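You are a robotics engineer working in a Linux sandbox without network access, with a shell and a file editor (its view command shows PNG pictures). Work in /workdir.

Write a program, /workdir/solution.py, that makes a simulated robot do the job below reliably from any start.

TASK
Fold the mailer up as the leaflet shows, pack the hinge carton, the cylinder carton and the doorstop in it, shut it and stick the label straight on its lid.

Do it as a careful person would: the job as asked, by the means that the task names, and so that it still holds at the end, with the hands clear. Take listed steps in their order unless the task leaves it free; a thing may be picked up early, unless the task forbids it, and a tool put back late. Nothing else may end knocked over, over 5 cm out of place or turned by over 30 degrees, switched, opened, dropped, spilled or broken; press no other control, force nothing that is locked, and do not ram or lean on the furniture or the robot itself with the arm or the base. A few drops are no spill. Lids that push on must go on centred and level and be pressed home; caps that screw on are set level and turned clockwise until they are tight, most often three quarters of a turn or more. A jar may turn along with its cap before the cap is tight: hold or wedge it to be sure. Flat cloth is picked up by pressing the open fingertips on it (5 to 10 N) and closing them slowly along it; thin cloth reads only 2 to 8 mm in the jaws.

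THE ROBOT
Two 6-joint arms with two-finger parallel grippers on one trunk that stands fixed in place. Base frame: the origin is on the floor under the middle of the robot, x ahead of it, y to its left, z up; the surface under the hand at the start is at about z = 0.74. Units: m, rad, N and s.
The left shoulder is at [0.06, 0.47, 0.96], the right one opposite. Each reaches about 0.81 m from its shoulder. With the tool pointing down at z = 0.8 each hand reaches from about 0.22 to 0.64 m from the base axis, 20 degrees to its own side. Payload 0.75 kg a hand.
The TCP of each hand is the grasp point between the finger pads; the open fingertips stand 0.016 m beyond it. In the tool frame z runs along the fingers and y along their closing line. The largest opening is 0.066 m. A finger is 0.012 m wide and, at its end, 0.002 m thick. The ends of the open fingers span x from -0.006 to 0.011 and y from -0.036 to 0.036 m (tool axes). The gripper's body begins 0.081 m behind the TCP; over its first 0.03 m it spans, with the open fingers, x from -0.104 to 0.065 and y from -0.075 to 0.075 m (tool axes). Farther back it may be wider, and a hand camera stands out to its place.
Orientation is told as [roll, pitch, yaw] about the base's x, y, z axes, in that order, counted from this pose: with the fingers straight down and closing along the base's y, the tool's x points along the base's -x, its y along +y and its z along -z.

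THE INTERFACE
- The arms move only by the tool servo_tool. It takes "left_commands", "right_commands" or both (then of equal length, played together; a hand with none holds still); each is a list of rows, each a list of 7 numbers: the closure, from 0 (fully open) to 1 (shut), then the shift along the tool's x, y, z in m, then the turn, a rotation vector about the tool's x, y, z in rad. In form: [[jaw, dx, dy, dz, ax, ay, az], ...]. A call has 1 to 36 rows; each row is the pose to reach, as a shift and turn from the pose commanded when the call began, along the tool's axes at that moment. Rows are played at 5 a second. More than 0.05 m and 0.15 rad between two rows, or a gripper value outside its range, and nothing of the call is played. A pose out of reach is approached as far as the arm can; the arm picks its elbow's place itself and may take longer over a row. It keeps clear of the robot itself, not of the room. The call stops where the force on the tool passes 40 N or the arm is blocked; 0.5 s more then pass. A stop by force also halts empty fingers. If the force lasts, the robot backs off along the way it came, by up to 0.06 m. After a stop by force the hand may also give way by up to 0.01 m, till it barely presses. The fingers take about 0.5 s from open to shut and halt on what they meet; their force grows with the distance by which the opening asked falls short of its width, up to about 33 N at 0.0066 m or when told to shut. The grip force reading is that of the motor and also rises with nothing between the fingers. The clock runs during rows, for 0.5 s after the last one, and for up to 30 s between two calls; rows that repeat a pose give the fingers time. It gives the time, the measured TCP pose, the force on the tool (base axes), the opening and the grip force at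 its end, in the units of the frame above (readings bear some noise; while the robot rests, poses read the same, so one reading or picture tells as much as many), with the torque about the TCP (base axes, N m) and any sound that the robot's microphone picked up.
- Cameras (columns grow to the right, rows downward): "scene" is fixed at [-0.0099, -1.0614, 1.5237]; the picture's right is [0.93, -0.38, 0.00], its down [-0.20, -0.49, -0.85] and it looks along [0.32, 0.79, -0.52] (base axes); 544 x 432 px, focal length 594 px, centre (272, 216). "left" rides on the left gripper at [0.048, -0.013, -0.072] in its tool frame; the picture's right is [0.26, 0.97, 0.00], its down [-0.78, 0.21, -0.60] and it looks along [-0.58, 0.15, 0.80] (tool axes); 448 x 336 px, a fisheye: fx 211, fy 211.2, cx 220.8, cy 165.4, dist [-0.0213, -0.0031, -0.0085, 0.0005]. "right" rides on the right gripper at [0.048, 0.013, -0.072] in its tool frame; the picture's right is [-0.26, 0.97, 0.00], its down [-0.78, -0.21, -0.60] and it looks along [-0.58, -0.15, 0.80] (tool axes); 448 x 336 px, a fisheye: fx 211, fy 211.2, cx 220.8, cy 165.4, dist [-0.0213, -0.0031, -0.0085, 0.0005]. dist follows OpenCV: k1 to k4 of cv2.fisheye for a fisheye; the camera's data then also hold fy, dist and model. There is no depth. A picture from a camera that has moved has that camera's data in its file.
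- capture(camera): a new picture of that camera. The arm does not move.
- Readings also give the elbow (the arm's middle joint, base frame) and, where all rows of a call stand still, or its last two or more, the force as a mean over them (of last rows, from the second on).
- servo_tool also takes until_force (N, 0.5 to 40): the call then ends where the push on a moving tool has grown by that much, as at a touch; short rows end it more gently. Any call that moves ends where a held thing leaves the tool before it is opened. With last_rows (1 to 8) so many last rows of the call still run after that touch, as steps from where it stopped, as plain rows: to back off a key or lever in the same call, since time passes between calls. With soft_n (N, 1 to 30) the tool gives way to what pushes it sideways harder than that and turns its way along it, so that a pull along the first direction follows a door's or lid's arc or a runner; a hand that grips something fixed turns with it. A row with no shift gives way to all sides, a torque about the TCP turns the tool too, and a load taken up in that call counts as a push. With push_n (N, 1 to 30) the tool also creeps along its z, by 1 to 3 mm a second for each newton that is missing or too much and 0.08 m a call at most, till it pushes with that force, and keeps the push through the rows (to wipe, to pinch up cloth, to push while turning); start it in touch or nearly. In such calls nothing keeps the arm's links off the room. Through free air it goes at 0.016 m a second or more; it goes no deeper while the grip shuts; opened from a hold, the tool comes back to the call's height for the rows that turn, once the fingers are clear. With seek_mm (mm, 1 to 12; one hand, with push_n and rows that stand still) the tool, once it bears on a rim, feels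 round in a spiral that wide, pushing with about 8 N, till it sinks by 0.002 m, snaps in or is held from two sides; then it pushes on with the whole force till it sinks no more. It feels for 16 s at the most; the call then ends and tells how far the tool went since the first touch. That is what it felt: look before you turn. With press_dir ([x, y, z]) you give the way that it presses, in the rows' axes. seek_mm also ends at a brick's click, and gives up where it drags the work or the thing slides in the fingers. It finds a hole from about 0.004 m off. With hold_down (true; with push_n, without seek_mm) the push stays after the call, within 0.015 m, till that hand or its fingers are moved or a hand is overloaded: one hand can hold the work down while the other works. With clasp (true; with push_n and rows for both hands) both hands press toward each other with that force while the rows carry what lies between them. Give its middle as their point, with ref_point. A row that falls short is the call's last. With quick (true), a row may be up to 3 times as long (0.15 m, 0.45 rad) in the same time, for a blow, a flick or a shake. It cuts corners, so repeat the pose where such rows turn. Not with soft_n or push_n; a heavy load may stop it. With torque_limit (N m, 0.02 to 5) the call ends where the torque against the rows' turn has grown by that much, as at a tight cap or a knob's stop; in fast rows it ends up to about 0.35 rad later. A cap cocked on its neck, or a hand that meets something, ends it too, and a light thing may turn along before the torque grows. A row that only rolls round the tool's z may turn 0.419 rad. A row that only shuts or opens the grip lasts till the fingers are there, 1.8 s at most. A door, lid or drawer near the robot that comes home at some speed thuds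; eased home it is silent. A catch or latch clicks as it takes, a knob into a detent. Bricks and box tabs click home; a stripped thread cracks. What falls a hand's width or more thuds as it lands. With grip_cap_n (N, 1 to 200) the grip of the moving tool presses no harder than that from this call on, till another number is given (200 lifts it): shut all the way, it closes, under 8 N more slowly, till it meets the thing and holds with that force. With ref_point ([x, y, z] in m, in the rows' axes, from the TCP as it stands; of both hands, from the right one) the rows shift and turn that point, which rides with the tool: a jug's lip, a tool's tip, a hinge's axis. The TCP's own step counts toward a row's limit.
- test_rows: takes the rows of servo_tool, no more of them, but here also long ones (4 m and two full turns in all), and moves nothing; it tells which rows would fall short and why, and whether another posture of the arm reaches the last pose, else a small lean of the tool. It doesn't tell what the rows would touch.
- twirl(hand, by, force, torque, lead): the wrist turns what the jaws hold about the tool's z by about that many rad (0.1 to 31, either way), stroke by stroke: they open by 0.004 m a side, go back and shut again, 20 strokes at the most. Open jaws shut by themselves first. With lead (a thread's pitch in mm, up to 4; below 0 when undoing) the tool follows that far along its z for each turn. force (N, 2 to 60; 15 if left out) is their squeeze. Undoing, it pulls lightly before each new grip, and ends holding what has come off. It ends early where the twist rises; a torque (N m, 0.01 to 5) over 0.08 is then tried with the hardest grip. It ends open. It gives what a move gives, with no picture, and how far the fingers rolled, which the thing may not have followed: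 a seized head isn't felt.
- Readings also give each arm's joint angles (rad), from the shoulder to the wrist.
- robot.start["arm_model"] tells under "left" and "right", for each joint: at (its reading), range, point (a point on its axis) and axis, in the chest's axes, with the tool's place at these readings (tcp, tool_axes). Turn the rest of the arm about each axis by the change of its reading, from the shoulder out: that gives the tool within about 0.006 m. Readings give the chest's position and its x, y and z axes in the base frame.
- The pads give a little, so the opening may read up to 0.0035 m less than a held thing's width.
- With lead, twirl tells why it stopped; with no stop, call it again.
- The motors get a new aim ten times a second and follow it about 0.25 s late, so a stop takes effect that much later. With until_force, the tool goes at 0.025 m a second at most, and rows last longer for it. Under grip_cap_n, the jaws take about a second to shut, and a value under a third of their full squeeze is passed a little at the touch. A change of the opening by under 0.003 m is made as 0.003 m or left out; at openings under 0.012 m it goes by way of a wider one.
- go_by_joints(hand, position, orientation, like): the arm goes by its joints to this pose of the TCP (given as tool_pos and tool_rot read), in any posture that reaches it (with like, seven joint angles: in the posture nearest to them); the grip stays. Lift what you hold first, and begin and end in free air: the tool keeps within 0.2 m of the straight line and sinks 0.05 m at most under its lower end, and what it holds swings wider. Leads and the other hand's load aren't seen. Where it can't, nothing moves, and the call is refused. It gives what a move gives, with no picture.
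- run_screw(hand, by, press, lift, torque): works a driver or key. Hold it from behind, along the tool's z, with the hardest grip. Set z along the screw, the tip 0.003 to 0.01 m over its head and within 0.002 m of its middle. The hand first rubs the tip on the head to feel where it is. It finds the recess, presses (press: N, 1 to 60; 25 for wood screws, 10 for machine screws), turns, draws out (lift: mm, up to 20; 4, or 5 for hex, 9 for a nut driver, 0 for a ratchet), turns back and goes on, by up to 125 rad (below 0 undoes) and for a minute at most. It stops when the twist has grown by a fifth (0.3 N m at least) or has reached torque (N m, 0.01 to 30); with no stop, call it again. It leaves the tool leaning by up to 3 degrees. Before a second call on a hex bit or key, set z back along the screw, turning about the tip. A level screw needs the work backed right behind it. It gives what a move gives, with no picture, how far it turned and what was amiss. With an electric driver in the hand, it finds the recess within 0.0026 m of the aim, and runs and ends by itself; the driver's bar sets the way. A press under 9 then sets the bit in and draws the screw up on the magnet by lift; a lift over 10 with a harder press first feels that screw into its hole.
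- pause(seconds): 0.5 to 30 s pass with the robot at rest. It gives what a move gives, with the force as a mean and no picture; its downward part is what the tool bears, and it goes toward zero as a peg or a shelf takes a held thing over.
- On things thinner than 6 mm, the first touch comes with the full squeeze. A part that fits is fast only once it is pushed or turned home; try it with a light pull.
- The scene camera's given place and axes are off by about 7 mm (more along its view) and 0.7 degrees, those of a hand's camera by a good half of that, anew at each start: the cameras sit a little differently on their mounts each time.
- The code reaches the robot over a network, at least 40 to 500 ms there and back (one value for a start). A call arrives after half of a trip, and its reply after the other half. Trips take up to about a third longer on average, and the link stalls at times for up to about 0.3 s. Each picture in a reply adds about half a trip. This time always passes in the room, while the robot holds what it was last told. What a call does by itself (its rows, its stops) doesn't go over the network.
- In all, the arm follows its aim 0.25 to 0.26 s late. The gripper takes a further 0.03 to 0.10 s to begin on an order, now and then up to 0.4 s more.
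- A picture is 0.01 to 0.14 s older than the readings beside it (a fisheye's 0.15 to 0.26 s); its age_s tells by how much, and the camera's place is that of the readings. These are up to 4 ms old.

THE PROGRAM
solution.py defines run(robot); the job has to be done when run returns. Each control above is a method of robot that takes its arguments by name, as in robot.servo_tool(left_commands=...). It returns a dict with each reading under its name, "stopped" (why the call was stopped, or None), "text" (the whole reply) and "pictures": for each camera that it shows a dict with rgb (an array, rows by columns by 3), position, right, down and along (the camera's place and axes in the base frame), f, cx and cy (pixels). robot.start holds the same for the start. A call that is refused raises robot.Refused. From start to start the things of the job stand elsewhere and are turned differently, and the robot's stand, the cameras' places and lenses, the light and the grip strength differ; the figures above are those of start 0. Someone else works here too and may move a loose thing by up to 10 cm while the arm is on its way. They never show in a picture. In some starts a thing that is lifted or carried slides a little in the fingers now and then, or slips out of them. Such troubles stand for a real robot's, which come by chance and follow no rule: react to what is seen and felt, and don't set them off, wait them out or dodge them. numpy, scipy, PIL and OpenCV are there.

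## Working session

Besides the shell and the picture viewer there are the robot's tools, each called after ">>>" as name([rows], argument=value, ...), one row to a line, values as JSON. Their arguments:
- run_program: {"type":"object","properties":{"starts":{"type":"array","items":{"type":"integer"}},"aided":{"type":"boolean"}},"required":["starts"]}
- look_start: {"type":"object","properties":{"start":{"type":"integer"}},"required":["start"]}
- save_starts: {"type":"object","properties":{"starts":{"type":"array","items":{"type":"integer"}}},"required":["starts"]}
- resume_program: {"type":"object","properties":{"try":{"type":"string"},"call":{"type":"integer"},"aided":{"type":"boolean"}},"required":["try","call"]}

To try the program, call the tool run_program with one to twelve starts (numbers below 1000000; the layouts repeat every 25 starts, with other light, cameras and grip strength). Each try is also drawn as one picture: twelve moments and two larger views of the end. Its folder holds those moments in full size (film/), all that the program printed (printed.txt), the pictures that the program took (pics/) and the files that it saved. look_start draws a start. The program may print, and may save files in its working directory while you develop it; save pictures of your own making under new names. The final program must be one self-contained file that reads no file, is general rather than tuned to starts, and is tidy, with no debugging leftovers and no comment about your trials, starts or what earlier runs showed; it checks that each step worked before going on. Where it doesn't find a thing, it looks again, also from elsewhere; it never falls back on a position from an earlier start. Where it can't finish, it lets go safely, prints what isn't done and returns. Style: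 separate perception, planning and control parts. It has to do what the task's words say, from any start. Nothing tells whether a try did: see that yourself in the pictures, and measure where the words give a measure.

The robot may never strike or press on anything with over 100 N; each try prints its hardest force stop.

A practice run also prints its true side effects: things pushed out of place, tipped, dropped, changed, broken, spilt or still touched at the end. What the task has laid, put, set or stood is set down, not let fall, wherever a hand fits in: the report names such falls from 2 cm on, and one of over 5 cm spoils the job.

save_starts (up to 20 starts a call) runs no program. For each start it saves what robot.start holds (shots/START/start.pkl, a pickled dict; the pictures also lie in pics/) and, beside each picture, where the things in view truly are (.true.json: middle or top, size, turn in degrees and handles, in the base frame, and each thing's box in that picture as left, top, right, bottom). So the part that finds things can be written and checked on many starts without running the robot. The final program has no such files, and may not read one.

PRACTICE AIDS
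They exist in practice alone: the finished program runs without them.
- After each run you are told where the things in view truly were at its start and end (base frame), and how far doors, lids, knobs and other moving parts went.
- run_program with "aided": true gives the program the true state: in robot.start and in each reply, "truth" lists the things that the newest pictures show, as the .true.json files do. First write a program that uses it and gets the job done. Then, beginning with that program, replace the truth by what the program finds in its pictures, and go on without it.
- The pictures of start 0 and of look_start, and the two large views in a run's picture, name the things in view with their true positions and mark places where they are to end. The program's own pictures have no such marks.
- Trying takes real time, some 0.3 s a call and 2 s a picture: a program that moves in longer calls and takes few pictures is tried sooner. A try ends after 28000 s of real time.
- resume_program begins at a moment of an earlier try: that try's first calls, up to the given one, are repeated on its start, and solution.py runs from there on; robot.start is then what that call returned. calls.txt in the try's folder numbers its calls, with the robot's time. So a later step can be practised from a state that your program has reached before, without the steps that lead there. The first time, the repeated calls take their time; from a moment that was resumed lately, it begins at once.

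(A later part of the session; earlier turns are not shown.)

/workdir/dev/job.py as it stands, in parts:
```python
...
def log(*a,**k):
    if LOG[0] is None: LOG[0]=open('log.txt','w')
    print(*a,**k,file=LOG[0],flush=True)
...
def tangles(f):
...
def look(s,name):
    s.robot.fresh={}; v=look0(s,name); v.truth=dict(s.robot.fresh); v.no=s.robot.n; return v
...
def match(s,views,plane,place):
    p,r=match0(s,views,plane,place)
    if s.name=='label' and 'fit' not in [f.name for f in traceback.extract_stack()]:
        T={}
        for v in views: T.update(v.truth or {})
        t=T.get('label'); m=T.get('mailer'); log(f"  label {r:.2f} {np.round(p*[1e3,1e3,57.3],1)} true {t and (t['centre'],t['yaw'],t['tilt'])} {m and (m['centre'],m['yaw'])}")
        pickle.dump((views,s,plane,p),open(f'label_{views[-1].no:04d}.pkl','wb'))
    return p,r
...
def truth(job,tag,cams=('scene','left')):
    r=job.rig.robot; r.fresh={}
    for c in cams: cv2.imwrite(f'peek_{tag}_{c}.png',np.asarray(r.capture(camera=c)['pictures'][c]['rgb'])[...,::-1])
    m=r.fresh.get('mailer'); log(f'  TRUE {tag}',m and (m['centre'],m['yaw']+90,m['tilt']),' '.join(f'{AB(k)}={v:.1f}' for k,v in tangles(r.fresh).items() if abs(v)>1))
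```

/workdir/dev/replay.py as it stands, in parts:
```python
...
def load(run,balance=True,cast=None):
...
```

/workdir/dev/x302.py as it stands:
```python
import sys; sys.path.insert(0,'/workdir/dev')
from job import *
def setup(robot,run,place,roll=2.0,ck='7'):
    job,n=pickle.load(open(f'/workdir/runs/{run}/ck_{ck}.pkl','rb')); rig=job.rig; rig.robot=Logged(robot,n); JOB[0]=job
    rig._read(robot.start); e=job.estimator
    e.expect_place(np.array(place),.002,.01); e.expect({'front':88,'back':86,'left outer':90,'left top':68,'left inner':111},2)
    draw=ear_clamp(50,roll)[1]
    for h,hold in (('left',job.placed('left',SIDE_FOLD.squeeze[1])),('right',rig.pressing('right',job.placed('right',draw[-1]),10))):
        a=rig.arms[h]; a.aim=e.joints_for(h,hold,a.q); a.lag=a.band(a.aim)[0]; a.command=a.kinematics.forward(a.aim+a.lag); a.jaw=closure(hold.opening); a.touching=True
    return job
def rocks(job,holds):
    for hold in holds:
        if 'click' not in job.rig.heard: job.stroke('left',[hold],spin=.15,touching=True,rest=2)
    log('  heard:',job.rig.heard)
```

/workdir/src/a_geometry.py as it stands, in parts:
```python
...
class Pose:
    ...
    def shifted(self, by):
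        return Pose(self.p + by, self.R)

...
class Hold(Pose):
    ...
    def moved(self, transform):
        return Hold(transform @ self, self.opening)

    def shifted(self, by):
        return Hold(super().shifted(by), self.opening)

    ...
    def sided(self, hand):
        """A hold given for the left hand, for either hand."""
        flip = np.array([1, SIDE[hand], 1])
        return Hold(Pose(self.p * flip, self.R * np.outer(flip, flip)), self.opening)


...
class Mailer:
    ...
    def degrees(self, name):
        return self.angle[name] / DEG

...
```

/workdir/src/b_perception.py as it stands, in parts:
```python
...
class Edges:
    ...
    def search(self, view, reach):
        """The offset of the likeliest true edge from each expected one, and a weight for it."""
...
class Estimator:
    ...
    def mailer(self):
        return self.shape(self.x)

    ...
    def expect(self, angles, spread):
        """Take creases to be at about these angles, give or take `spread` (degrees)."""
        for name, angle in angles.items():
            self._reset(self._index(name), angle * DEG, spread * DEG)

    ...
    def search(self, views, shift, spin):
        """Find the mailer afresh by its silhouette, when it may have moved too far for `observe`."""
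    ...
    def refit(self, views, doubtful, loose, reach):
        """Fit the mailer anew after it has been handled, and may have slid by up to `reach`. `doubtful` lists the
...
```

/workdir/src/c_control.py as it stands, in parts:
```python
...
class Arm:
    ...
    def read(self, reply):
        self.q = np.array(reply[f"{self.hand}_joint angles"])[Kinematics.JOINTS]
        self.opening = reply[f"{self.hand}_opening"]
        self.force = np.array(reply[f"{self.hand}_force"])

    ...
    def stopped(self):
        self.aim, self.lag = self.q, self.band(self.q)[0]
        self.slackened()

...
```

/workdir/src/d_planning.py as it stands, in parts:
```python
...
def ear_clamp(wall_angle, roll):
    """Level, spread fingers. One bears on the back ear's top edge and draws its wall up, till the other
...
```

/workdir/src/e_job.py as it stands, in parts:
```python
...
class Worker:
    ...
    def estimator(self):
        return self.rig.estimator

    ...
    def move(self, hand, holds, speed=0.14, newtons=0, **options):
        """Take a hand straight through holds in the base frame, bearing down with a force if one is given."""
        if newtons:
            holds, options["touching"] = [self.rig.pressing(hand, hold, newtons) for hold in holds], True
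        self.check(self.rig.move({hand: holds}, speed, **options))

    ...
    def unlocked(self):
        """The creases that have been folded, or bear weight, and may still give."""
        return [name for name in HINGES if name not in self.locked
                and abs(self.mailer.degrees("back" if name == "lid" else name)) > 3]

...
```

```bash
cd /workdir; python - <<'E'
import cv2,numpy as np
D='runs/099_start302/'
a=[cv2.imread(D+f'peek_{t}_scene.png') for t in ('start','roll8')]
b=[cv2.imread(D+f'peek_{t}_right.png') for t in ('start','roll8')]
a=[cv2.resize(i[130:300,180:400],(672,504),interpolation=cv2.INTER_CUBIC) for i in a]
b=[cv2.resize(i,(672,504),interpolation=cv2.INTER_CUBIC)[::-1,::-1] for i in b]
cv2.imwrite('tmp/m.png',np.vstack([np.hstack(a),np.hstack(b)]))
E
grep -n "PANELS\|HINGES" -A22 src/a_geometry.py | sed -n 1,75p
```

```text
266:HINGES = ["front", "back", "lid", "tuck"] + [
267-    f"{hand} {part}" for hand in HANDS
268-    for part in ("front ear", "back ear", "outer", "top", "inner", "wing")]
269:EARS = [name for name in HINGES if name.endswith(" ear")]
270-
271-
272-class Panel:
273-    """One stiff piece of the blank. It is described as it lies flat, in the mailer's frame:
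274-    the origin under the middle of the floor, x toward the lid, y to the left."""
275-
276-    def __init__(self, name, parent, hinge, outward, outline):
277-        self.name, self.parent = name, parent
278-        self.outward = np.array([*outward, 0.0])
279-        self.pivot = np.array([*hinge, 0.0]) * MM + EZ * CARD / 2
280-        self.axis = np.cross(self.outward, EZ)
281-        flat = np.array(outline, np.float32)
282-        hull = cv2.convexHull(flat, clockwise=False)[:, 0].astype(float) * MM
283-        along = unit(np.roll(hull, -1, 0) - hull)
284-        self.normals = np.column_stack([along[:, 1], -along[:, 0]])
285-        self.offsets = (self.normals * hull).sum(1)
286-        self.corners = np.column_stack([hull, np.full(len(hull), CARD / 2)])
287-        grid = np.mgrid[-0.126:0.3:0.014, -0.238:0.24:0.014, CARD / 2:CARD].reshape(3, -1).T
288-        rim = [np.linspace(a, b, int(np.linalg.norm(b - a) / 0.01) + 1, endpoint=False)
289-               for a, b in zip(self.corners, np.roll(self.corners, -1, 0))]
290-        self.outline = np.vstack([side[::4] for side in rim])
291-        self.cloud = np.vstack(rim + [grid[self.outside_by(grid) < -0.004]])
--
329:PANELS = make_panels()
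330-
331-
332-class Mailer:
333-    """The mailer's shape: where its floor lies and how far each crease is folded."""
334-
335-    def __init__(self, place, angles):
336-        self.place = np.array(place, float)
337-        self.angle = dict(angles)
338-        self.base = on_table(*self.place)
339-        self.frame = {"floor": self.base}
340:        for name in HINGES:
341:            panel = PANELS[name]
342-            self.frame[name] = self.frame[panel.parent] @ about(panel.pivot, panel.axis * self.angle[name])
343-
344-    def folded(self, changes):
345-        """The same mailer with some creases at other angles (in degrees)."""
346-        return Mailer(self.place, {**self.angle, **{k: v * DEG for k, v in changes.items()}})
347-
348-    def degrees(self, name):
349-        return self.angle[name] / DEG
350-
351-    def hinge(self, name):
352:        return self.frame[name](PANELS[name].pivot), self.frame[name].R @ PANELS[name].axis
353-
354-    def corners(self, name):
355:        return self.frame[name](PANELS[name].corners)
356-
357-    def outlines(self):
358:        return [self.frame[name](panel.outline) for name, panel in PANELS.items()]
359-
360-    def cloud(self):
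361:        return np.vstack([self.frame[name](panel.cloud) for name, panel in PANELS.items()])
362-
363-    def cast(self, origin, rays):
364-        """For each panel (rows) and ray (columns), the distance at which the ray meets it."""
365:        hits = np.full((len(PANELS), len(rays)), np.inf)
366:        for row, (name, panel) in enumerate(PANELS.items()):
367-            frame = self.frame[name]
368-            start, way = frame.R.T @ (origin - frame.p), rays @ frame.R
369-            face = CARD if start[2] > CARD / 2 else 0.0
370-            reach = (face - start[2]) / np.where(np.abs(way[:, 2]) < 1e-9, 1e-9, way[:, 2])
371-            inside = (reach > 0) & (panel.outside_by(start + way * reach[:, None]) < 0)
372-            hits[row, inside] = reach[inside]
373-        return hits
374-
375-
376-def carried_by(name):
```

View /workdir/tmp/m.png

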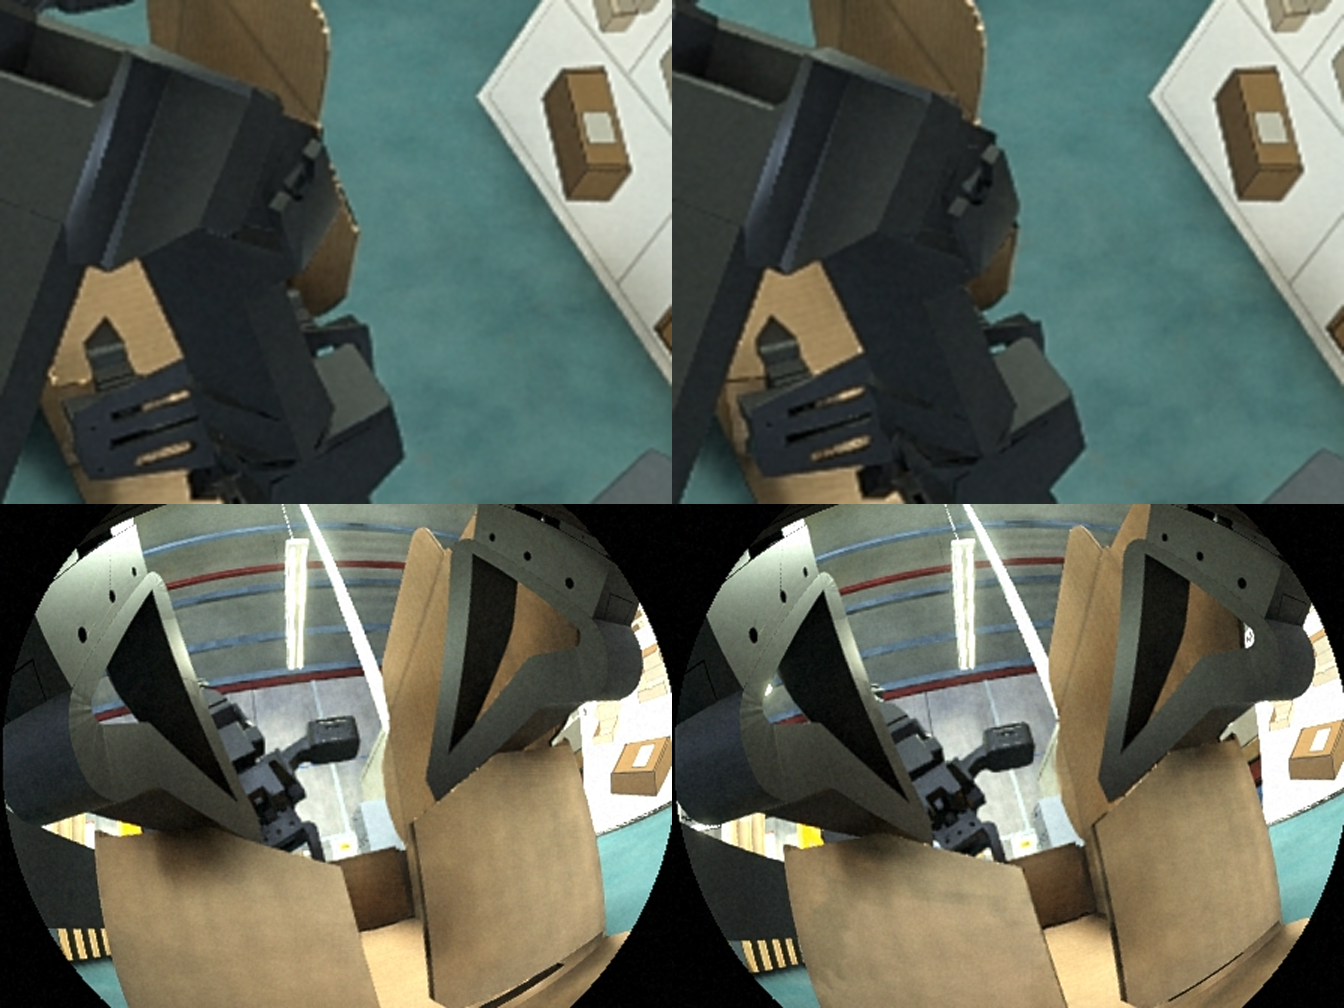

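```bash
cd /workdir; cat > solution.py <<'E'
import sys; sys.path.insert(0,'/workdir/dev')
from x302 import *
def run(robot):
    job=setup(robot,'097_start302',(.360,-.004,-4*DEG)); job.rig.heard=''
    job.rig.arms['left'].touching=False; job.rig.arms['left'].stopped()
    job.estimator.expect({'left outer':40,'left top':0,'left inner':0},2)
    def see(tag):
        truth(job,tag,('left','right'))
        job.estimator.expect({'front':87,'back':88},6)
        job.estimator.refit([job.rig.look('left')],{"front": range(60, 96, 5), "back": range(45, 96, 5)}, job.unlocked(), 0.004)
    see('start')
    base=job.mailer.base
    for tag,roll,dx,n in (('r3',3.5,0,10),('r5',5,0,10),('x-6',5,-6,10),('r2',2,-6,10),('r0',0,-6,10),('x-12',0,-12,10)):
        job.move('right',[ear_clamp(50,roll)[1][-1].shifted(EX*dx*MM).sided('right').moved(base)],.03,n,rest=2); see(tag)
    print(open('log.txt').read())
E
```

```text
(no output)
```

>>> resume_program(try="096_start302", call=280, aided=true)

```text
start 302: the program ran to its end; ended at 710 s after 27 calls; force stops 0; side effects: order box right front ear is still touched; picture: runs/100_start302/film.png
truly, at the start (base frame, m): mailer middle [0.269, -0.082, 0.741], turned -65.0 degrees; hinge carton middle [0.473, 0.148, 0.749], turned 178.0 degrees; mailer inside top [0.272, -0.08, 0.743], turned -65.0 degrees; cylinder carton middle [0.525, 0.224, 0.75], turned 178.0 degrees; doorstop middle [0.324, 0.415, 0.75], turned 164.0 degrees; label middle [0.458, -0.363, 0.815], turned -69.0 degrees; mailer back wall middle [0.353, -0.043, 0.741], turned to -0.0 degrees (shut 90.0, open 0.0); mailer front wall middle [0.184, -0.121, 0.741], turned to 0.0 degrees (shut 90.0, open 0.0); mailer right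 outer wall middle [0.325, -0.205, 0.741], turned to 0.0 degrees (shut 90.0, open 0.0); mailer left outer wall middle [0.212, 0.041, 0.741], turned to 0.0 degrees (shut 90.0, open 0.0); mailer left lid wing middle [0.389, 0.1, 0.741], turned to 0.0 degrees (shut 90.0, open 0.0); mailer right back ear middle [0.405, -0.159, 0.741], turned to 0.0 degrees (shut 90.0, open 0.0); mailer left back ear middle [0.299, 0.072, 0.741], turned to 0.0 degrees (shut 90.0, open 0.0); mailer right front ear middle [0.238, -0.236, 0.741], turned to -0.0 degrees (shut 90.0, open 0.0); mailer right wall top middle [0.339, -0.236, 0.741], turned to 0.0 degrees (shut 90.0, open 0.0); mailer lid middle [0.436, -0.005, 0.741], turned to -0.0 degrees (shut 90.0, open 0.0)
truly, at the end (base frame, m): mailer middle [0.359, 0.004, 0.742], turned -92.0 degrees; hinge carton middle [0.606, 0.313, 0.749], turned -120.0 degrees; mailer inside top [0.363, 0.003, 0.743], turned -92.0 degrees; cylinder carton middle [0.518, 0.418, 0.75], turned -30.0 degrees; doorstop middle [0.324, 0.415, 0.75], turned 164.0 degrees; label middle [0.458, -0.363, 0.815], turned -69.0 degrees; mailer right front ear middle [0.317, -0.095, 0.775], turned to 90.0 degrees (shut 90.0, open 0.0); mailer right back ear middle [0.406, -0.1, 0.781], turned to 86.9 degrees (shut 90.0, open 0.0); mailer right outer wall middle [0.353, -0.131, 0.742], turned to 0.0 degrees (shut 90.0, open 0.0); mailer left inner wall middle [0.367, 0.188, 0.801], turned to 1.2 degrees (shut 90.0, open 0.0); mailer front wall middle [0.294, 0.006, 0.773], turned to 82.7 degrees (shut 90.0, open 0.0); mailer right wall top middle [0.352, -0.166, 0.742], turned to -0.0 degrees (shut 90.0, open 0.0); mailer left wall top middle [0.366, 0.162, 0.779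], turned to 5.1 degrees (shut 90.0, open 0.0); mailer back wall middle [0.436, 0.0, 0.769], turned to 61.7 degrees (shut 90.0, open 0.0); mailer right lid wing middle [0.475, -0.117, 0.85], turned to 0.8 degrees (shut 90.0, open 0.0); mailer right inner wall middle [0.35, -0.2, 0.742], turned to 0.0 degrees (shut 90.0, open 0.0)
truly, parts that move: mailer back wall turns from 90 (shut) to 0 (open) degrees: -0 at the start, -0.2 to 88.5 on the way, 61.7 at the end; mailer front wall turns from 90 (shut) to 0 (open) degrees: 0 at the start, -0.5 to 134.1 on the way, 82.7 at the end; mailer right outer wall turns from 90 (shut) to 0 (open) degrees: 0 at the start, -0.1 to 2.1 on the way, 0 at the end; mailer left outer wall turns from 90 (shut) to 0 (open) degrees: 0 at the start, -0.2 to 77.9 on the way, 34.2 at the end; mailer left lid wing turns from 90 (shut) to 0 (open) degrees: 0 at the start, 0 to 1.2 on the way, 1.1 at the end; mailer right back ear turns from 90 (shut) to 0 (open) degrees: 0 at the start, -1.8 to 167.6 on the way, 86.9 at the end; mailer left back ear turns from 90 (shut) to 0 (open) degrees: 0 at the start, -28.3 to 162.9 on the way, 84.2 at the end; mailer right front ear turns from 90 (shut) to 0 (open) degrees: -0 at the start, -2.8 to 169.6 on the way, 90 at the end
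  TRUE start ([0.36, 0.004, 0.742], -3.0, 0) RbE=83.8 RfE=83.7 Li=1.2 b=80.6 f=87.5 Ltop=5.1
  [216]  l 0.71 [364.  -2.  -3.] d[ 4. -6.  0.] f=88 b=81 LfE=87? LbE=89? Lo=36? Ltop=1/5 RfE=91/84! RbE=87/84
    217  r at[ -1. -66.  66.] off[ 9.  7. 14.] o57.7 Fz20
  TRUE r3 ([0.36, 0.004, 0.741], -3.0, 0) RbE=92.3 RfE=88.3 Li=1.2 b=82.0 f=87.0 Ltop=5.1
  [220]  l 0.70 [363.  -1.  -3.] d[ 3. -5. -0.] f=86 b=84 lid=-4/-1 LfE=85? LbE=90? Lo=36? Ltop=1/5 RfE=91/88 RbE=87/92
    221  r at[ -0. -66.  66.] off[ 8.  8. 14.] o57.6 Fz21
  TRUE r5 ([0.36, 0.004, 0.741], -3.0, 0) RbE=94.5 RfE=90.3 Li=1.2 b=83.1 f=86.4 Ltop=5.1
  [224]  l 0.66 [364.  -1.  -3.] d[ 4. -5. -0.] f=86 b=85 lid=-4/-1 LfE=85? LbE=89? Lo=36? Ltop=2/5 RfE=91 RbE=87/95!
    225  r at[ -2. -66.  66.] off[13.  9. 14.] o57.8 Fz10
  TRUE x-6 ([0.36, 0.004, 0.742], -3.0, 0) RbE=93.3 RfE=91.5 Li=1.2 b=84.9 f=84.7 Ltop=5.1
  [228]  l 0.73 [362.  -0.  -4.] d[ 2. -4. -1.] f=85 b=87 lid=-4/-1 LfE=85? LbE=89? Lo=36? Ltop=2/5 RfE=91 RbE=87/93
    229  r at[ -0. -67.  67.] off[13.  8. 15.] o57.8 Fz6
  TRUE r2 ([0.36, 0.004, 0.742], -3.0, 0) RbE=89.7 RfE=90.6 Li=1.2 f=85.2 b=81.5 Ltop=5.1
  [232]  l 0.68 [363.  -1.  -3.] d[ 3. -5. -0.] f=85 b=84/82 lid=-5/-1 LfE=85? LbE=89? Lo=36? Ltop=2/5 RfE=91 RbE=87
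    233  r at[ -1. -67.  68.] off[14.  8. 16.] o57.7 Fz9
  TRUE r0 ([0.359, 0.004, 0.742], -2.0, 0) RfE=90.1 RbE=87.2 Li=1.2 f=86.6 b=66.4 Ltop=5.1
  [236]  l 0.78 [362.   1.  -4.] d[ 3. -3. -2.] f=86 b=70/66 lid=-5/-1 LfE=86? LbE=88? Lo=36? Ltop=2/5 RfE=91 RbE=87
    237  r at[ -3. -69.  68.] off[16.  8. 17.] o57.6 Fz10
  TRUE x-12 ([0.359, 0.004, 0.742], -2.0, 0) RfE=90.0 RbE=86.9 Li=1.2 f=82.9 Ltop=5.1 b=61.8 LfE=84.4
  [240]  l 0.77 [361.   0.  -3.] d[ 2. -4. -1.] f=83 b=64 lid=-4/-1 LfE=86 LbE=89? Lo=36? Ltop=2/5 RfE=91 RbE=87
```

```bash
cd /workdir; grep -H "clamp_walls:[0-9]*<roll_left_side:[0-9]* l 0\." runs/09*/log.txt runs/08[5-9]*/log.txt | sed -E 's/runs\///; s/\/log.txt://; s/clamp_walls.*side:[0-9]+ l//; s/ (LfE|LbE|Lo|RfE|RbE|Ltop|Li|Rw|Lw|Ro)=[^ ]*//g' | cut -c1-120
```

```text
092_start116  [322]  0.78 [385.  21.   2.] d[ 1. -2. -1.] f=89 b=88 lid=-2
094_start116  [322]  0.79 [385.  22.   3.] d[ 2. -2. -0.] f=89 b=88 lid=-2
095_start126  [264]  0.76 [383.  36. -10.] d[-2. -4. -1.] f=88 b=92 lid=-3
095_start132  [238]  0.71 [381.  38.  -4.] d[1. 3. 0.] f=87 b=93 lid=-2
095_start135  [262]  0.65 [413.  77. -13.] d[0. 1. 0.] f=88 b=91 lid=-3
095_start136  [308]  0.79 [375.  -1.   1.] d[4. 1. 1.] f=87 b=90 lid=-2
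095_start137  [306]  0.72 [361.  -1.   0.] d[-4.  2. -1.] f=86 b=91 lid=-3/-1
095_start139  [285]  0.72 [354.  59.  -9.] d[ 2. -1. -0.] f=87 b=92 lid=-3
095_start139  [319]  0.64 [352.  60.  -9.] d[ 2. -1. -0.] f=87 b=89/92 lid=3/-1
095_start139  [353]  0.70 [352.  59.  -9.] d[ 2. -1. -1.] f=85 b=89 lid=3/-1
095_start141  [284]  0.84 [373.  12.  -3.] d[ 1. -1. -1.] f=87 b=91 lid=-3
095_start142  [264]  0.83 [353.  76.  -6.] d[ 1. -2. -0.] f=87 b=93 lid=-4/-1
095_start144  [279]  0.83 [371.  -6.  -3.] d[ 3. -2. -1.] f=87 b=93 lid=-4/-1
095_start145  [298]  0.82 [366.  48.  -3.] d[ 0. -2. -1.] f=90 b=91 lid=-3
095_start148  [284]  0.83 [389.  80.   6.] d[ 1. -4. -1.] f=87 b=91 lid=-2
097_start302  [262]  0.61 [370.   2.  -2.] d[ 3. -5. -1.] f=87 b=90 lid=-3
085_start124  [261]  0.83 [390.  11.   3.] d[2. 1. 1.] f=87 b=90 lid=-2
086_start116  [322]  0.75 [386.  20.   2.] d[ 1. -1. -0.] f=85 b=86
086_start116  [342]  0.79 [387.  20.   1.] d[ 1. -1. -1.] f=90 b=84 lid=-3/-0
086_start116  [362]  0.79 [388.  20.   2.] d[ 2. -2. -0.] f=90 b=88
086_start116  [383]  0.85 [378.  13.   8.] d[ 0. -1. -0.] f=87 b=88 lid=-3/-1
088_start116  [322]  0.75 [385.  20.   2.] d[ 1. -2. -1.] f=86 b=88
088_start116  [356]  0.77 [382.  23.   5.] d[ 1. -2. -0.] f=90 b=88
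```

```bash
cd /workdir; grep -n "def refit" -A62 src/b_perception.py; grep -n "def expect" -A12 src/b_perception.py; grep -n "def loosen" -A14 src/b_perception.py
```

```text
590:    def refit(self, views, doubtful, loose, reach):
591-        """Fit the mailer anew after it has been handled, and may have slid by up to `reach`. `doubtful` lists the
592-        angles that some creases may have; `loose` names those that may have given a little. Return the share found."""
593-        expected = self.mailer
594-        sides = [hand for hand in HANDS if f"{hand} inner" in doubtful]
595-        for _ in range(1 + len(sides)):
596-            for hand in sides:
597-                self.scan_side(views, hand, expected)
598-            self.search(views, reach, reach * 6)
599-            self.loosen(creases={**dict.fromkeys(loose, 6), **dict.fromkeys(doubtful, 12)})
600-            for view in views:
601-                self.observe(view)
602-        for name, angles in doubtful.items():
603-            self.scan(views, [{name: angle} for angle in angles], expected)
604-        self.loosen(0.003, DEG, dict.fromkeys(loose, 3))
605-        return np.mean([self.observe(view) for view in views])
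606-
607-    def observe_flat(self, view):
608-        """As observe, for the flat blank and a camera whose pose may still be far off."""
609-        self.place(view)
610-        x, y, yaw = self.x[:3]
611-        seen, _ = match_blank([view], yaw + np.arange(-10, 11, 2.5) * DEG, within((x, y), 0.06))
612-        fix = on_table(x, y, yaw) @ on_table(*seen).inverse()
613-        return self.observe(view, np.r_[fix(view.pose.p) - view.pose.p, rotvec(fix.R)])
614-
615-
426:    def expect(self, angles, spread):
427-        """Take creases to be at about these angles, give or take `spread` (degrees)."""
428-        for name, angle in angles.items():
429-            self._reset(self._index(name), angle * DEG, spread * DEG)
430-
431:    def expect_place(self, place, shift, spin):
432-        for k, spread in enumerate((shift, shift, spin)):
433-            self._reset(k, place[k], spread)
434-
435-    def loosen(self, shift=0.0, spin=0.0, creases=None):
436-        """Allow for the mailer having slid, and for creases having moved (by degrees)."""
437-        self.P[[0, 1, 2], [0, 1, 2]] += np.array([shift, shift, spin]) ** 2
438-        for name, spread in (creases or {}).items():
439-            self.P[self._index(name), self._index(name)] += (spread * DEG) ** 2
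440-
441-    def fix_calibration(self):
442-        self.P[self.SHAPE:, :] = self.P[:, self.SHAPE:] = 0
443-
435:    def loosen(self, shift=0.0, spin=0.0, creases=None):
436-        """Allow for the mailer having slid, and for creases having moved (by degrees)."""
437-        self.P[[0, 1, 2], [0, 1, 2]] += np.array([shift, shift, spin]) ** 2
438-        for name, spread in (creases or {}).items():
439-            self.P[self._index(name), self._index(name)] += (spread * DEG) ** 2
440-
441-    def fix_calibration(self):
442-        self.P[self.SHAPE:, :] = self.P[:, self.SHAPE:] = 0
443-
444-    def raise_arm(self, hand, by):
445-        """Correct the height of a hand's fingertips, leaving its camera where it was."""
446-        e = self.x[self.part[hand]]
447-        e[11] -= by
448-        e[14] += by
449-
```

```bash
cd /workdir; cat > /tmp/cl.py <<'E'
import sys; sys.path.insert(0,'/workdir/dev')
from job import *
import job as J, re
J.log=lambda *a,**k:None
for f in sorted(glob.glob('runs/08[5-9]*/log.txt')+glob.glob('runs/09*/log.txt')+glob.glob('runs/100*/log.txt')):
    L=open(f).read().splitlines()
    for i,l in enumerate(L):
        m=re.match(r'  \[(\d+)\] (clamp_walls:\d+<roll_left_side:\d+)? l 0\.',l)
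        if not m: continue
        try: views,prior,e,c,ok=pickle.load(open(f[:-7]+f'obs_{int(m[1]):04d}.pkl','rb'))
        except Exception as x: print(f,'no obs'); continue
        A=tangles(views[0].truth); old=e.mailer.degrees('back'),e.mailer.degrees('lid')
        d,loose,reach=e.args
        out=[]
        for sp in (0.5,):
            e.x,e.P=prior[0].copy(),prior[1].copy(); e.expect({'lid':-1},sp)
            e.refit(views,d,[n for n in loose if n!='lid'],reach); out+=[e.mailer.degrees('back'),e.mailer.degrees('lid'),e.mailer.degrees('front')]
        nxt=' '.join(L[i:i+25]); 
        print(f[5:17],m[1],'true b %.1f lid %.1f f %.1f'%(A.get('back',np.nan),A.get('lid',np.nan),A.get('front',np.nan)),'old %.1f %.1f sum %.1f'%(*old,sum(old)+1),'new',np.round(out,1),'CLICK' if 'click' in nxt else ('roll' if ' roll:' in ' '.join(L[i:i+4]) else '-'),flush=True)
E
python /tmp/cl.py
```

```text
085_start124 261 true b 89.4 lid -0.9 f 87.4 old 90.1 -2.5 sum 88.6 new [89.1 -1.1 87. ] CLICK
086_start116 322 true b 86.0 lid -0.5 f 85.3 old 85.7 -0.5 sum 86.3 new [86.1 -1.  84.7] -
086_start116 342 true b 81.9 lid -0.5 f 87.1 old 83.6 -3.0 sum 81.6 new [81.9 -1.  89.4] -
086_start116 362 true b 87.5 lid -0.6 f 88.4 old 88.0 -1.7 sum 87.4 new [87.5 -1.  90. ] -
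086_start116 383 true b 86.2 lid -0.8 f 87.3 old 87.9 -3.4 sum 85.5 new [86.  -1.  86.7] -
088_start116 322 true b 87.6 lid -0.5 f 86.5 old 88.4 -1.9 sum 87.5 new [87.7 -1.  86. ] roll
088_start116 356 true b 88.0 lid -0.6 f 87.8 old 88.1 -1.2 sum 87.9 new [88.  -1.  89.5] roll
092_start116 322 true b 87.4 lid -0.5 f 86.6 old 88.3 -2.1 sum 87.2 new [87.5 -1.  88.8] roll
094_start116 322 true b 87.1 lid -0.5 f 87.3 old 88.0 -2.1 sum 86.9 new [87.2 -1.  89.3] roll
095_start126 264 true b 90.8 lid -0.9 f 88.4 old 91.9 -3.2 sum 89.7 new [90.3 -1.  88.1] CLICK
095_start132 238 true b 92.2 lid -0.4 f 87.9 old 92.8 -2.4 sum 91.5 new [91.9 -1.  87.2] roll
095_start135 262 true b 90.8 lid -0.9 f 88.5 old 91.3 -2.7 sum 89.5 new [90.1 -1.  88. ] CLICK
095_start136 308 true b 89.5 lid -0.5 f 87.3 old 90.2 -2.2 sum 89.0 new [89.4 -1.  87.3] CLICK
095_start137 306 true b 89.5 lid -0.7 f 86.8 old 90.7 -3.2 sum 88.5 new [89.2 -1.1 86.6] CLICK
095_start139 285 true b 91.5 lid -0.9 f 88.4 old 92.3 -2.5 sum 90.8 new [91.2 -1.  87.4] roll
095_start139 319 true b 92.2 lid -0.8 f 87.6 old 89.3 3.2 sum 93.5 new [92.4 -1.  86.6] roll
095_start139 353 true b 91.1 lid -0.6 f 86.6 old 88.8 3.0 sum 92.9 new [91.6 -1.  85.4] roll
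095_start141 284 true b 89.4 lid -0.9 f 87.6 old 90.6 -3.3 sum 88.3 new [89.  -1.  87.1] CLICK
095_start142 264 true b 90.6 lid -0.8 f 88.0 old 92.5 -4.0 sum 89.5 new [90.4 -1.  87.5] CLICK
095_start144 279 true b 92.0 lid -0.9 f 87.6 old 93.5 -3.6 sum 90.9 new [91.7 -1.  87.3] CLICK
095_start145 298 true b 90.6 lid -0.9 f 87.6 old 91.3 -2.7 sum 89.6 new [90.2 -1.1 89.9] CLICK
095_start148 284 true b 90.3 lid -0.8 f 87.1 old 90.6 -2.1 sum 89.5 new [89.8 -1.  87.6] CLICK
097_start302 262 true b 89.0 lid -0.7 f 87.9 old 90.2 -2.9 sum 88.3 new [88.9 -1.  87.1] CLICK
100_start302 216 true b 80.7 lid -0.6 f 87.5 old 81.3 -1.8 sum 80.5 new [80.7 -1.  88.3] -
100_start302 220 true b 81.9 lid -0.6 f 87.0 old 83.9 -3.8 sum 81.1 new [81.7 -1.  86.7] -
100_start302 224 true b 83.1 lid -0.6 f 86.4 old 85.3 -4.0 sum 82.3 new [83.  -1.  85.8] -
100_start302 228 true b 84.9 lid -0.6 f 84.7 old 86.5 -3.6 sum 84.0 new [84.7 -1.  84.8] -
100_start302 232 true b 81.5 lid -0.6 f 85.1 old 84.3 -4.6 sum 80.7 new [81.5 -1.  84.8] -
100_start302 236 true b 66.3 lid -0.7 f 86.5 old 69.5 -5.3 sum 65.2 new [66.3 -1.  86.5] -
100_start302 240 true b 61.7 lid -0.6 f 82.8 old 63.8 -4.1 sum 60.7 new [61.7 -1.1 83.5] -
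```

```bash
cd /workdir; for r in 088 092 094; do echo == $r; grep -A22 "\[322\] clamp" runs/${r}_start116/log.txt | cut -c1-170; done; grep -c click runs/0[89]*_start116/log.txt
```

```text
== 088
  [322] clamp_walls:556<roll_left_side:574 l 0.75 [385.  20.   2.] d[ 1. -2. -1.] f=86 b=88 LfE=83? LbE=83? Lo=51? Ltop=34/37 Li=73/68 RfE=87/84 RbE=86
    325 roll:520<roll_left_side:577 l at[-6. 80. 30.] off[ 1. -7. 10.] o53.2 Fz11
    326 roll:522<roll_left_side:577 l at[-7. 86. 29.] off[ -0. -13.  12.] o52.5 Fz2
    326 idle right moved [-3.  2.  0.] Fz9
    327 roll:525<roll_left_side:577 l at[-7. 91. 25.] off[-0. -9.  8.] o53.4 Fz7
    328 roll:525<roll_left_side:577 l at[-8. 94. 22.] off[-1. -6.  5.] o53.4 Fz4
    329 roll:525<roll_left_side:577 l at[-11. 102.   9.] off[-4.  2. -8.] o29.9 Fz-4
    330 roll:525<roll_left_side:577 l at[ -5. 101.  24.] off[2. 1. 7.] o30.8 Fz10
    330 idle right moved [ 1. -1. -0.] Fz11
    331 roll:525<roll_left_side:577 l at[ -7. 108.  13.] off[-0.  9. -8.] o10.0 Fz-1
    332 roll:525<roll_left_side:577 l at[ -9. 107.   7.] off[ -2.   8. -10.] o9.5 Fz-4
    333 roll:525<roll_left_side:577 l at[ -5. 107.  13.] off[ 2.  8. -2.] o9.0 Fz3
    334 roll:525<roll_left_side:577 l at[ -3. 101.  23.] off[4. 1. 6.] o12.9 Fz12
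    335 roll:525<roll_left_side:577 l at[-9. 99. 11.] off[-3. -1. -4.] o8.5 Fz-1
    338 idle right moved [-2. -1.  0.] Fz-6
  [343] roll_left_side:573<attempt:191 lr 0.73 0.74 [381.  23.   5.] d[ 1. -2. -0.] f=66 b=60 lid=-2 LfE=87/82 LbE=83 Lo=51 Ltop=22/28 Li=88/79! RfE=89/86 RbE=86
== 7 roll the left side AGAIN call 343 t=669 real 78
  [346] pinch_front:492<clamp_walls:549 l 0.71 [381.  23.   5.] d[ 1. -2. -0.] f=65 b=60 lid=-2 LfE=86/82 LbE=82? Lo=51 Ltop=22/28 Li=88/79! RfE=89/86 RbE=86
    349 pinch_front:495<clamp_walls:549 l at[-63.  50.  38.] off[ 3. -2.  2.] o2.2 Fz4
    350 clamp_walls:550<roll_left_side:574 l at[-62.  50.  38.] off[-0. -2.  3.] o2.0 Fz6
    352 clamp_walls:552<roll_left_side:574 r at[ -1. -71.  64.] off[ 8.  2. 14.] o56.4 Fz5
  [356] clamp_walls:556<roll_left_side:574 l 0.77 [382.  23.   5.] d[ 1. -2. -0.] f=90 b=88 LfE=84? LbE=81? Lo=51? Ltop=26 Li=80/77 RfE=89/86 RbE=86
    359 roll:520<roll_left_side:577 l at[-5. 82. 30.] off[ 2. -5. 10.] o51.3 Fz11
== 092
  [322] clamp_walls:556<roll_left_side:574 l 0.78 [385.  21.   2.] d[ 1. -2. -1.] f=89 b=88 lid=-2 LfE=82? LbE=83? Lo=51? Ltop=34/37 Li=72/68 RfE=87/84 RbE=86
    324 roll:518<roll_left_side:577 l at[-6. 79. 53.] off[1. 1. 3.] o54.7 Fz3
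    325 roll:520<roll_left_side:577 l at[-7. 86. 22.] off[ 0. -1.  2.] o36.4 Fz4
    326 roll:522<roll_left_side:577 l at[-8. 95. 18.] off[-1. -4.  1.] o8.8 Fz0
    327 roll:525<roll_left_side:577 l at[-7. 96. 19.] off[-0. -3.  2.] o8.8 Fz3
    328 roll:525<roll_left_side:577 l at[-5. 97. 23.] off[ 2. -3.  6.] o11.2 Fz7
    329 roll:525<roll_left_side:577 l at[-9. 96. 16.] off[-2. -3. -1.] o9.2 Fz-1
    330 roll:525<roll_left_side:577 l at[-5. 98. 22.] off[ 2. -2.  5.] o11.1 Fz8
    331 roll:525<roll_left_side:577 l at[-9. 97. 19.] off[-2. -2. -2.] o8.3 Fz-6
    332 roll:525<roll_left_side:577 l at[-10.  97.  15.] off[-3. -2. -2.] o10.2 Fz-1
    333 roll:525<roll_left_side:577 l at[ -6. 100.  17.] off[1. 0. 2.] o8.8 Fz3
    334 roll:525<roll_left_side:577 l at[ -4. 102.  23.] off[3. 2. 5.] o13.9 Fz8
    335 roll:525<roll_left_side:577 l at[-7. 98. 14.] off[ 0. -1. -1.] o8.3 Fz-1
    338 idle right moved [-1. -1.  1.] Fz-6
  [343] roll_left_side:573<attempt:191 lr 0.65 0.75 [383.  22.   3.] d[ 1. -2. -0.] f=65 b=60 lid=-2 LfE=86/82 LbE=83 Lo=51 Ltop=42/38 Li=68 RfE=82/76 RbE=81
    344 idle right moved [0. 2. 1.] Fz-4
== end FAILED at roll the left side call 345 t=675 real 86
== 094
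  [322] clamp_walls:556<roll_left_side:574 l 0.79 [385.  22.   3.] d[ 2. -2. -0.] f=89 b=88 lid=-2 LfE=82? LbE=83? Lo=51? Ltop=34/37 Li=71/68 RfE=87 RbE=86/88
    324 roll:518<roll_left_side:577 l at[-6. 79. 52.] off[1. 1. 2.] o54.9 Fz3
    325 roll:520<roll_left_side:577 l at[-5. 87. 23.] off[2. 0. 3.] o36.0 Fz4
    326 roll:522<roll_left_side:577 l at[-8. 96. 18.] off[-1. -4.  1.] o8.5 Fz0
    327 roll:525<roll_left_side:577 l at[-7. 97. 20.] off[-0. -3.  3.] o9.0 Fz2
    328 roll:525<roll_left_side:577 l at[-5. 97. 23.] off[ 2. -3.  6.] o11.2 Fz7
    329 roll:525<roll_left_side:577 l at[-9. 97. 16.] off[-2. -3. -1.] o9.2 Fz-1
    330 roll:525<roll_left_side:577 l at[-5. 99. 18.] off[ 2. -1.  5.] o12.1 Fz7
    331 roll:525<roll_left_side:577 l at[-10.  99.  14.] off[-3. -1. -3.] o9.9 Fz-2
    331 idle right moved [-3.  1. -1.] Fz9
    332 roll:525<roll_left_side:577 l at[ -3. 102.  13.] off[4. 2. 6.] o13.6 Fz11
    333 roll:525<roll_left_side:577 l at[-1. 99. 13.] off[ 6. -1.  9.] o18.9 Fz12
    334 roll:525<roll_left_side:577 l at[-10.  97.  15.] off[-3. -3. -2.] o8.3 Fz-2
    335 roll:525<roll_left_side:577 l at[-3. 97. 11.] off[ 4. -2.  7.] o12.8 Fz9
    338 idle right moved [-2. -1.  0.] Fz-7
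  [343] roll_left_side:573<attempt:191 lr 0.65 0.74 [377.  24.   8.] d[ 2. -2. -0.] f=65 b=60 lid=-3 LfE=86/82 LbE=82 Lo=51 Ltop=42/38 Li=69 RfE=85/71! RbE=84
    344 idle right moved [1. 1. 3.] Fz-2
== end FAILED at roll the left side call 345 t=676 real 81
runs/080_start116/log.txt:0
runs/081_start116/log.txt:0
runs/082_start116/log.txt:0
runs/083_start116/log.txt:0
runs/084_start116/log.txt:2
runs/086_start116/log.txt:0
runs/088_start116/log.txt:0
runs/092_start116/log.txt:0
runs/094_start116/log.txt:0
```

```bash
cd /workdir; grep -H "clamp_walls\|roll_left" runs/07[1-9]*/log.txt runs/08[0-4]*/log.txt | grep " l 0\.[0-9]* \[" | grep -v pinch_front | grep -v crease_left | sed -E 's/runs\///; s/\/log.txt://; s/ (LfE|LbE|Lo|RfE|RbE|Ltop|Li|Rw|Lw|Ro)=[^ ]*//g' | cut -c1-150 | head -50
```

```text
071_start10  [298] roll_left_side:468<attempt:173 l 0.72 [386.  76. -10.] d[1. 1. 0.] f=88 b=48 lid=-4?
071_start10  [323] roll_left_side:487<attempt:173 l 0.76 [393.  73. -10.] d[ 0.  0. -0.] f=90 b=91 lid=-4/-1
071_start13  [231] roll_left_side:468<attempt:173 l 0.87 [369.   3.  -1.] d[ 0.  2. -0.] f=86 b=49 lid=-3?
071_start13  [256] roll_left_side:487<attempt:173 l 0.86 [372.  -2.  -2.] d[ 1.  1. -0.] f=86 b=92 lid=-2
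071_start21  [235] roll_left_side:468<attempt:173 l 0.68 [372.  -1.  -2.] d[5. 5. 0.] f=88 b=47 lid=-3?
071_start21  [260] roll_left_side:487<attempt:173 l 0.78 [376.  -6.  -2.] d[4. 4. 1.] f=89 b=90 lid=-3
071_start4  [266] roll_left_side:468<attempt:173 l 0.89 [403.  86.   5.] d[-2. -1.  0.] f=88 b=47
071_start4  [291] roll_left_side:487<attempt:173 l 0.70 [407.  83.   2.] d[-7. -1. -2.] f=83/66! b=90
071_start9  [203] roll_left_side:468<attempt:173 l 0.75 [367.  -5.  -2.] d[ 2. -5. -0.] f=88 b=45 lid=-3?
071_start9  [228] roll_left_side:487<attempt:173 l 0.65 [365.  -9.  -5.] d[ 3. -6. -1.] f=84/68! b=92
073_start9  [202] roll_left_side:470<attempt:173 l 0.74 [372.  -4.  -2.] d[ 2. -4. -1.] f=86/83 b=44 lid=-3?
074_start1  [263] clamp_walls:487<roll_left_side:501 l 0.83 [364.  57.  -3.] d[-1. -3. -1.] f=87 b=86 lid=-3/-0
074_start17  [274] clamp_walls:487<roll_left_side:501 l 0.77 [351.  70.  -5.] d[ 3. -1. -0.] f=87 b=85
074_start18  [286] clamp_walls:487<roll_left_side:501 l 0.73 [378.  -8.  -1.] d[-1.  2. -0.] f=87 b=89 lid=-4/-0
074_start2  [303] clamp_walls:487<roll_left_side:501 l 0.84 [378.  51.  -4.] d[ 4. -4. -0.] f=88 b=88 lid=-3/-0
074_start23  [279] clamp_walls:487<roll_left_side:501 l 0.85 [408.  90.   3.] d[ 2. -3. -1.] f=87 b=88 lid=-3/-0
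074_start4  [331] clamp_walls:487<roll_left_side:501 l 0.86 [413.  84.   4.] d[-3. -2. -0.] f=88 b=86
074_start9  [278] clamp_walls:487<roll_left_side:501 l 0.65 [374.  -7.  -2.] d[ 3. -5. -0.] f=87 b=88 lid=-3/-0
075_start103  [295] clamp_walls:496<roll_left_side:510 l 0.79 [376.  -9.  -3.] d[ 3. -1. -1.] f=87 b=85 lid=-3
075_start105  [291] clamp_walls:496<roll_left_side:510 l 0.87 [375.  26.  -1.] d[-1.  3.  0.] f=87 b=88 lid=-4/-0
075_start106  [275] clamp_walls:496<roll_left_side:510 l 0.77 [383.  -7.  -2.] d[ 8. -2.  0.] f=89 b=88 lid=-3/-0
075_start107  [237] clamp_walls:496<roll_left_side:510 l 0.76 [402.  41.  -3.] d[1. 4. 0.] f=87 b=88 lid=-4/-0
075_start108  [265] clamp_walls:496<roll_left_side:510 l 0.80 [385.  -8.  -2.] d[-3.  2.  0.] f=87 b=86 lid=-2
075_start114  [276] clamp_walls:496<roll_left_side:510 l 0.79 [371.  93.   1.] d[ 2. -1.  0.] f=89 b=85 lid=-3
075_start115  [244] clamp_walls:496<roll_left_side:510 l 0.85 [379.   2.  -2.] d[ 1.  0. -0.] f=88 b=86 lid=-3
075_start116  [275] clamp_walls:496<roll_left_side:510 l 0.75 [381.  13.  -1.] d[ 1. -2. -1.] f=89 b=82/80 lid=-5/-1
075_start124  [261] clamp_walls:496<roll_left_side:510 l 0.81 [402.   7.   4.] d[2. 0. 1.] f=88 b=81
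079_start116  [275] clamp_walls:556<roll_left_side:577 l 0.82 [379.  17.  -1.] d[ 1. -2. -1.] f=86 b=80 lid=-3
079_start116  [279] clamp_walls:556<roll_left_side:577 l 0.82 [381.  18.  -1.] d[ 1. -1. -1.] f=84 b=83 lid=-3
079_start116  [283] clamp_walls:556<roll_left_side:577 l 0.83 [381.  18.  -0.] d[ 0. -1. -0.] f=83 b=84 lid=-3/-0
079_start116  [287] clamp_walls:556<roll_left_side:577 l 0.83 [382.  18.  -0.] d[ 1. -2. -0.] f=83 b=83 lid=-3
079_start116  [322] clamp_walls:556<roll_left_side:577 l 0.78 [386.  21.   2.] d[ 1. -2. -1.] f=89 b=80 lid=-2
079_start116  [326] clamp_walls:556<roll_left_side:577 l 0.80 [390.  22.   2.] d[ 2. -2. -1.] f=85 b=83
079_start116  [330] clamp_walls:556<roll_left_side:577 l 0.77 [393.  23.   2.] d[ 1. -2. -1.] f=85/83 b=84
079_start116  [334] clamp_walls:556<roll_left_side:577 l 0.78 [399.  23.   2.] d[ 2. -2. -0.] f=85/82 b=84
079_start116  [356] clamp_walls:556<roll_left_side:577 l 0.81 [409.  25.   2.] d[ 2. -1. -1.] f=87 b=84 lid=-2
079_start116  [360] clamp_walls:556<roll_left_side:577 l 0.80 [411.  26.   3.] d[ 1. -2. -0.] f=85 b=84
079_start116  [364] clamp_walls:556<roll_left_side:577 l 0.77 [412.  28.   3.] d[ 1. -2. -1.] f=84 b=84
079_start116  [368] clamp_walls:556<roll_left_side:577 l 0.80 [413.  29.   4.] d[ 1. -2. -1.] f=84 b=84
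080_start116  [278] roll_left_side:577<attempt:189 l 0.80 [379.  13.  -1.] d[ 1. -2. -1.] f=86 b=83 lid=-4/-0
080_start116  [286] roll_left_side:577<attempt:189 l 0.81 [379.  13.  -0.] d[ 1. -2. -0.] f=87 b=82 lid=-3/-0
080_start116  [291] roll_left_side:577<attempt:189 l 0.80 [379.  13.  -0.] d[ 1. -2. -0.] f=88 b=80
080_start116  [296] roll_left_side:577<attempt:189 l 0.82 [379.  13.  -0.] d[ 1. -2. -0.] f=89 b=80
081_start116  [288] roll_left_side:577<attempt:189 l 0.82 [377.  11.  -1.] d[ 1. -2. -1.] f=90 b=85 lid=-3
081_start116  [296] roll_left_side:577<attempt:189 l 0.82 [377.  11.  -1.] d[ 1. -2. -1.] f=89 b=85 lid=-3
081_start116  [301] roll_left_side:577<attempt:189 l 0.80 [377.  11.  -1.] d[ 1. -2. -1.] f=89 b=85 lid=-3
082_start116  [284] roll_left_side:577<attempt:189 l 0.83 [379.  11.  -1.] d[ 1. -1. -1.] f=85 b=79 lid=-4/-1
082_start116  [309] roll_left_side:577<attempt:189 l 0.82 [382.  11.  -0.] d[ 0. -1. -0.] f=89 b=73 lid=-4/-1
082_start116  [334] roll_left_side:577<attempt:189 l 0.84 [380.  13.  -1.] d[-3. -0. -1.] f=70 b=74 lid=-3
082_start116  [359] roll_left_side:577<attempt:189 l 0.84 [385.  12.  -1.] d[-3. -0. -1.] f=69 b=79
```

```bash
cd /workdir; cat > /tmp/cl2.py <<'E'
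import sys; sys.path.insert(0,'/workdir/dev')
from job import *
import job as J, re
J.log=lambda *a,**k:None
for f in sorted(glob.glob('runs/07[1-9]*/log.txt')+glob.glob('runs/08*/log.txt')+glob.glob('runs/09*/log.txt')):
    L=open(f).read().splitlines()
    for i,l in enumerate(L):
        m=re.match(r'  \[(\d+)\] (clamp_walls:\d+<roll_left_side:\d+|roll_left_side:\d+<attempt:\d+) l 0\.',l)
        if not m: continue
        k=i+1; n=0; click=False
        while k<len(L) and (L[k].startswith('    ') or 'heard' in L[k]): n+=' l at' in L[k]; click|='click' in L[k]; k+=1
        if n<3: continue
        try: A=tangles(pickle.load(open(f[:-7]+f'obs_{int(m[1]):04d}.pkl','rb'))[0][0].truth)
        except Exception as x: A={}
        print(f[5:17],m[1],'b %.1f f %.1f'%(A.get('back',np.nan),A.get('front',np.nan)),re.search(r' b=\S+',l)[0],'curled' if 'Li=' in l and 'Li=1' not in l else '','CLICK' if click else 'no',n)
E
python /tmp/cl2.py 2>&1 | sort -k4 -n | cut -c1-80; grep -c "right side AGAIN" runs/0[789]*/log.txt | grep -v ":0"
```

```text
075_start116 275 b 79.6 f 87.6  b=82/80  no 11
079_start116 287 b 82.0 f 83.3  b=83  no 11
075_start114 276 b 83.5 f 88.9  b=85  CLICK 3
075_start103 295 b 83.7 f 87.6  b=85  CLICK 4
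074_start1/l 263 b 83.9 f 87.8  b=86  CLICK 4
075_start115 244 b 85.2 f 87.9  b=86  CLICK 4
074_start23/ 279 b 85.9 f 87.7  b=88  CLICK 4
075_start107 237 b 86.1 f 87.7  b=88  CLICK 4
074_start2/l 303 b 86.4 f 87.7  b=88  CLICK 4
074_start4/l 331 b 86.5 f 88.7  b=86  CLICK 4
075_start105 291 b 86.5 f 87.5  b=88  CLICK 4
074_start9/l 278 b 86.8 f 86.4  b=88  CLICK 4
074_start18/ 286 b 86.9 f 87.2  b=89  CLICK 4
075_start106 275 b 86.9 f 88.2  b=88  CLICK 4
094_start116 322 b 87.1 f 87.3  b=88 curled no 12
092_start116 322 b 87.4 f 86.6  b=88 curled no 12
088_start116 322 b 87.6 f 86.5  b=88 curled no 11
088_start116 356 b 88.0 f 87.8  b=88 curled no 11
084_start116 281 b 88.9 f 87.6  b=90  CLICK 4
097_start302 262 b 89.0 f 87.9  b=90  CLICK 5
085_start124 261 b 89.4 f 87.4  b=90  CLICK 4
095_start141 284 b 89.4 f 87.6  b=91  CLICK 6
095_start136 308 b 89.5 f 87.3  b=90  CLICK 7
095_start137 306 b 89.5 f 86.8  b=91  CLICK 7
071_start10/ 323 b 89.8 f 89.8  b=91  CLICK 4
071_start21/ 260 b 89.8 f 88.9  b=90  CLICK 4
095_start148 284 b 90.3 f 87.1  b=91  CLICK 5
095_start142 264 b 90.6 f 88.0  b=93  CLICK 5
095_start145 298 b 90.6 f 87.6  b=91  CLICK 5
095_start126 264 b 90.8 f 88.4  b=92  CLICK 5
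095_start135 262 b 90.8 f 88.5  b=91  CLICK 5
095_start139 353 b 91.1 f 86.6  b=89 curled no 12
095_start139 285 b 91.5 f 88.4  b=92  no 12
071_start13/ 256 b 91.7 f 85.9  b=92  CLICK 6
095_start144 279 b 92.0 f 87.6  b=93  CLICK 5
071_start9/l 228 b 92.2 f 68.2  b=92  no 5
095_start139 319 b 92.2 f 87.6  b=89/92 curled no 12
runs/075_start107/log.txt:2
runs/087_start107/log.txt:1
runs/089_start107/log.txt:1
```

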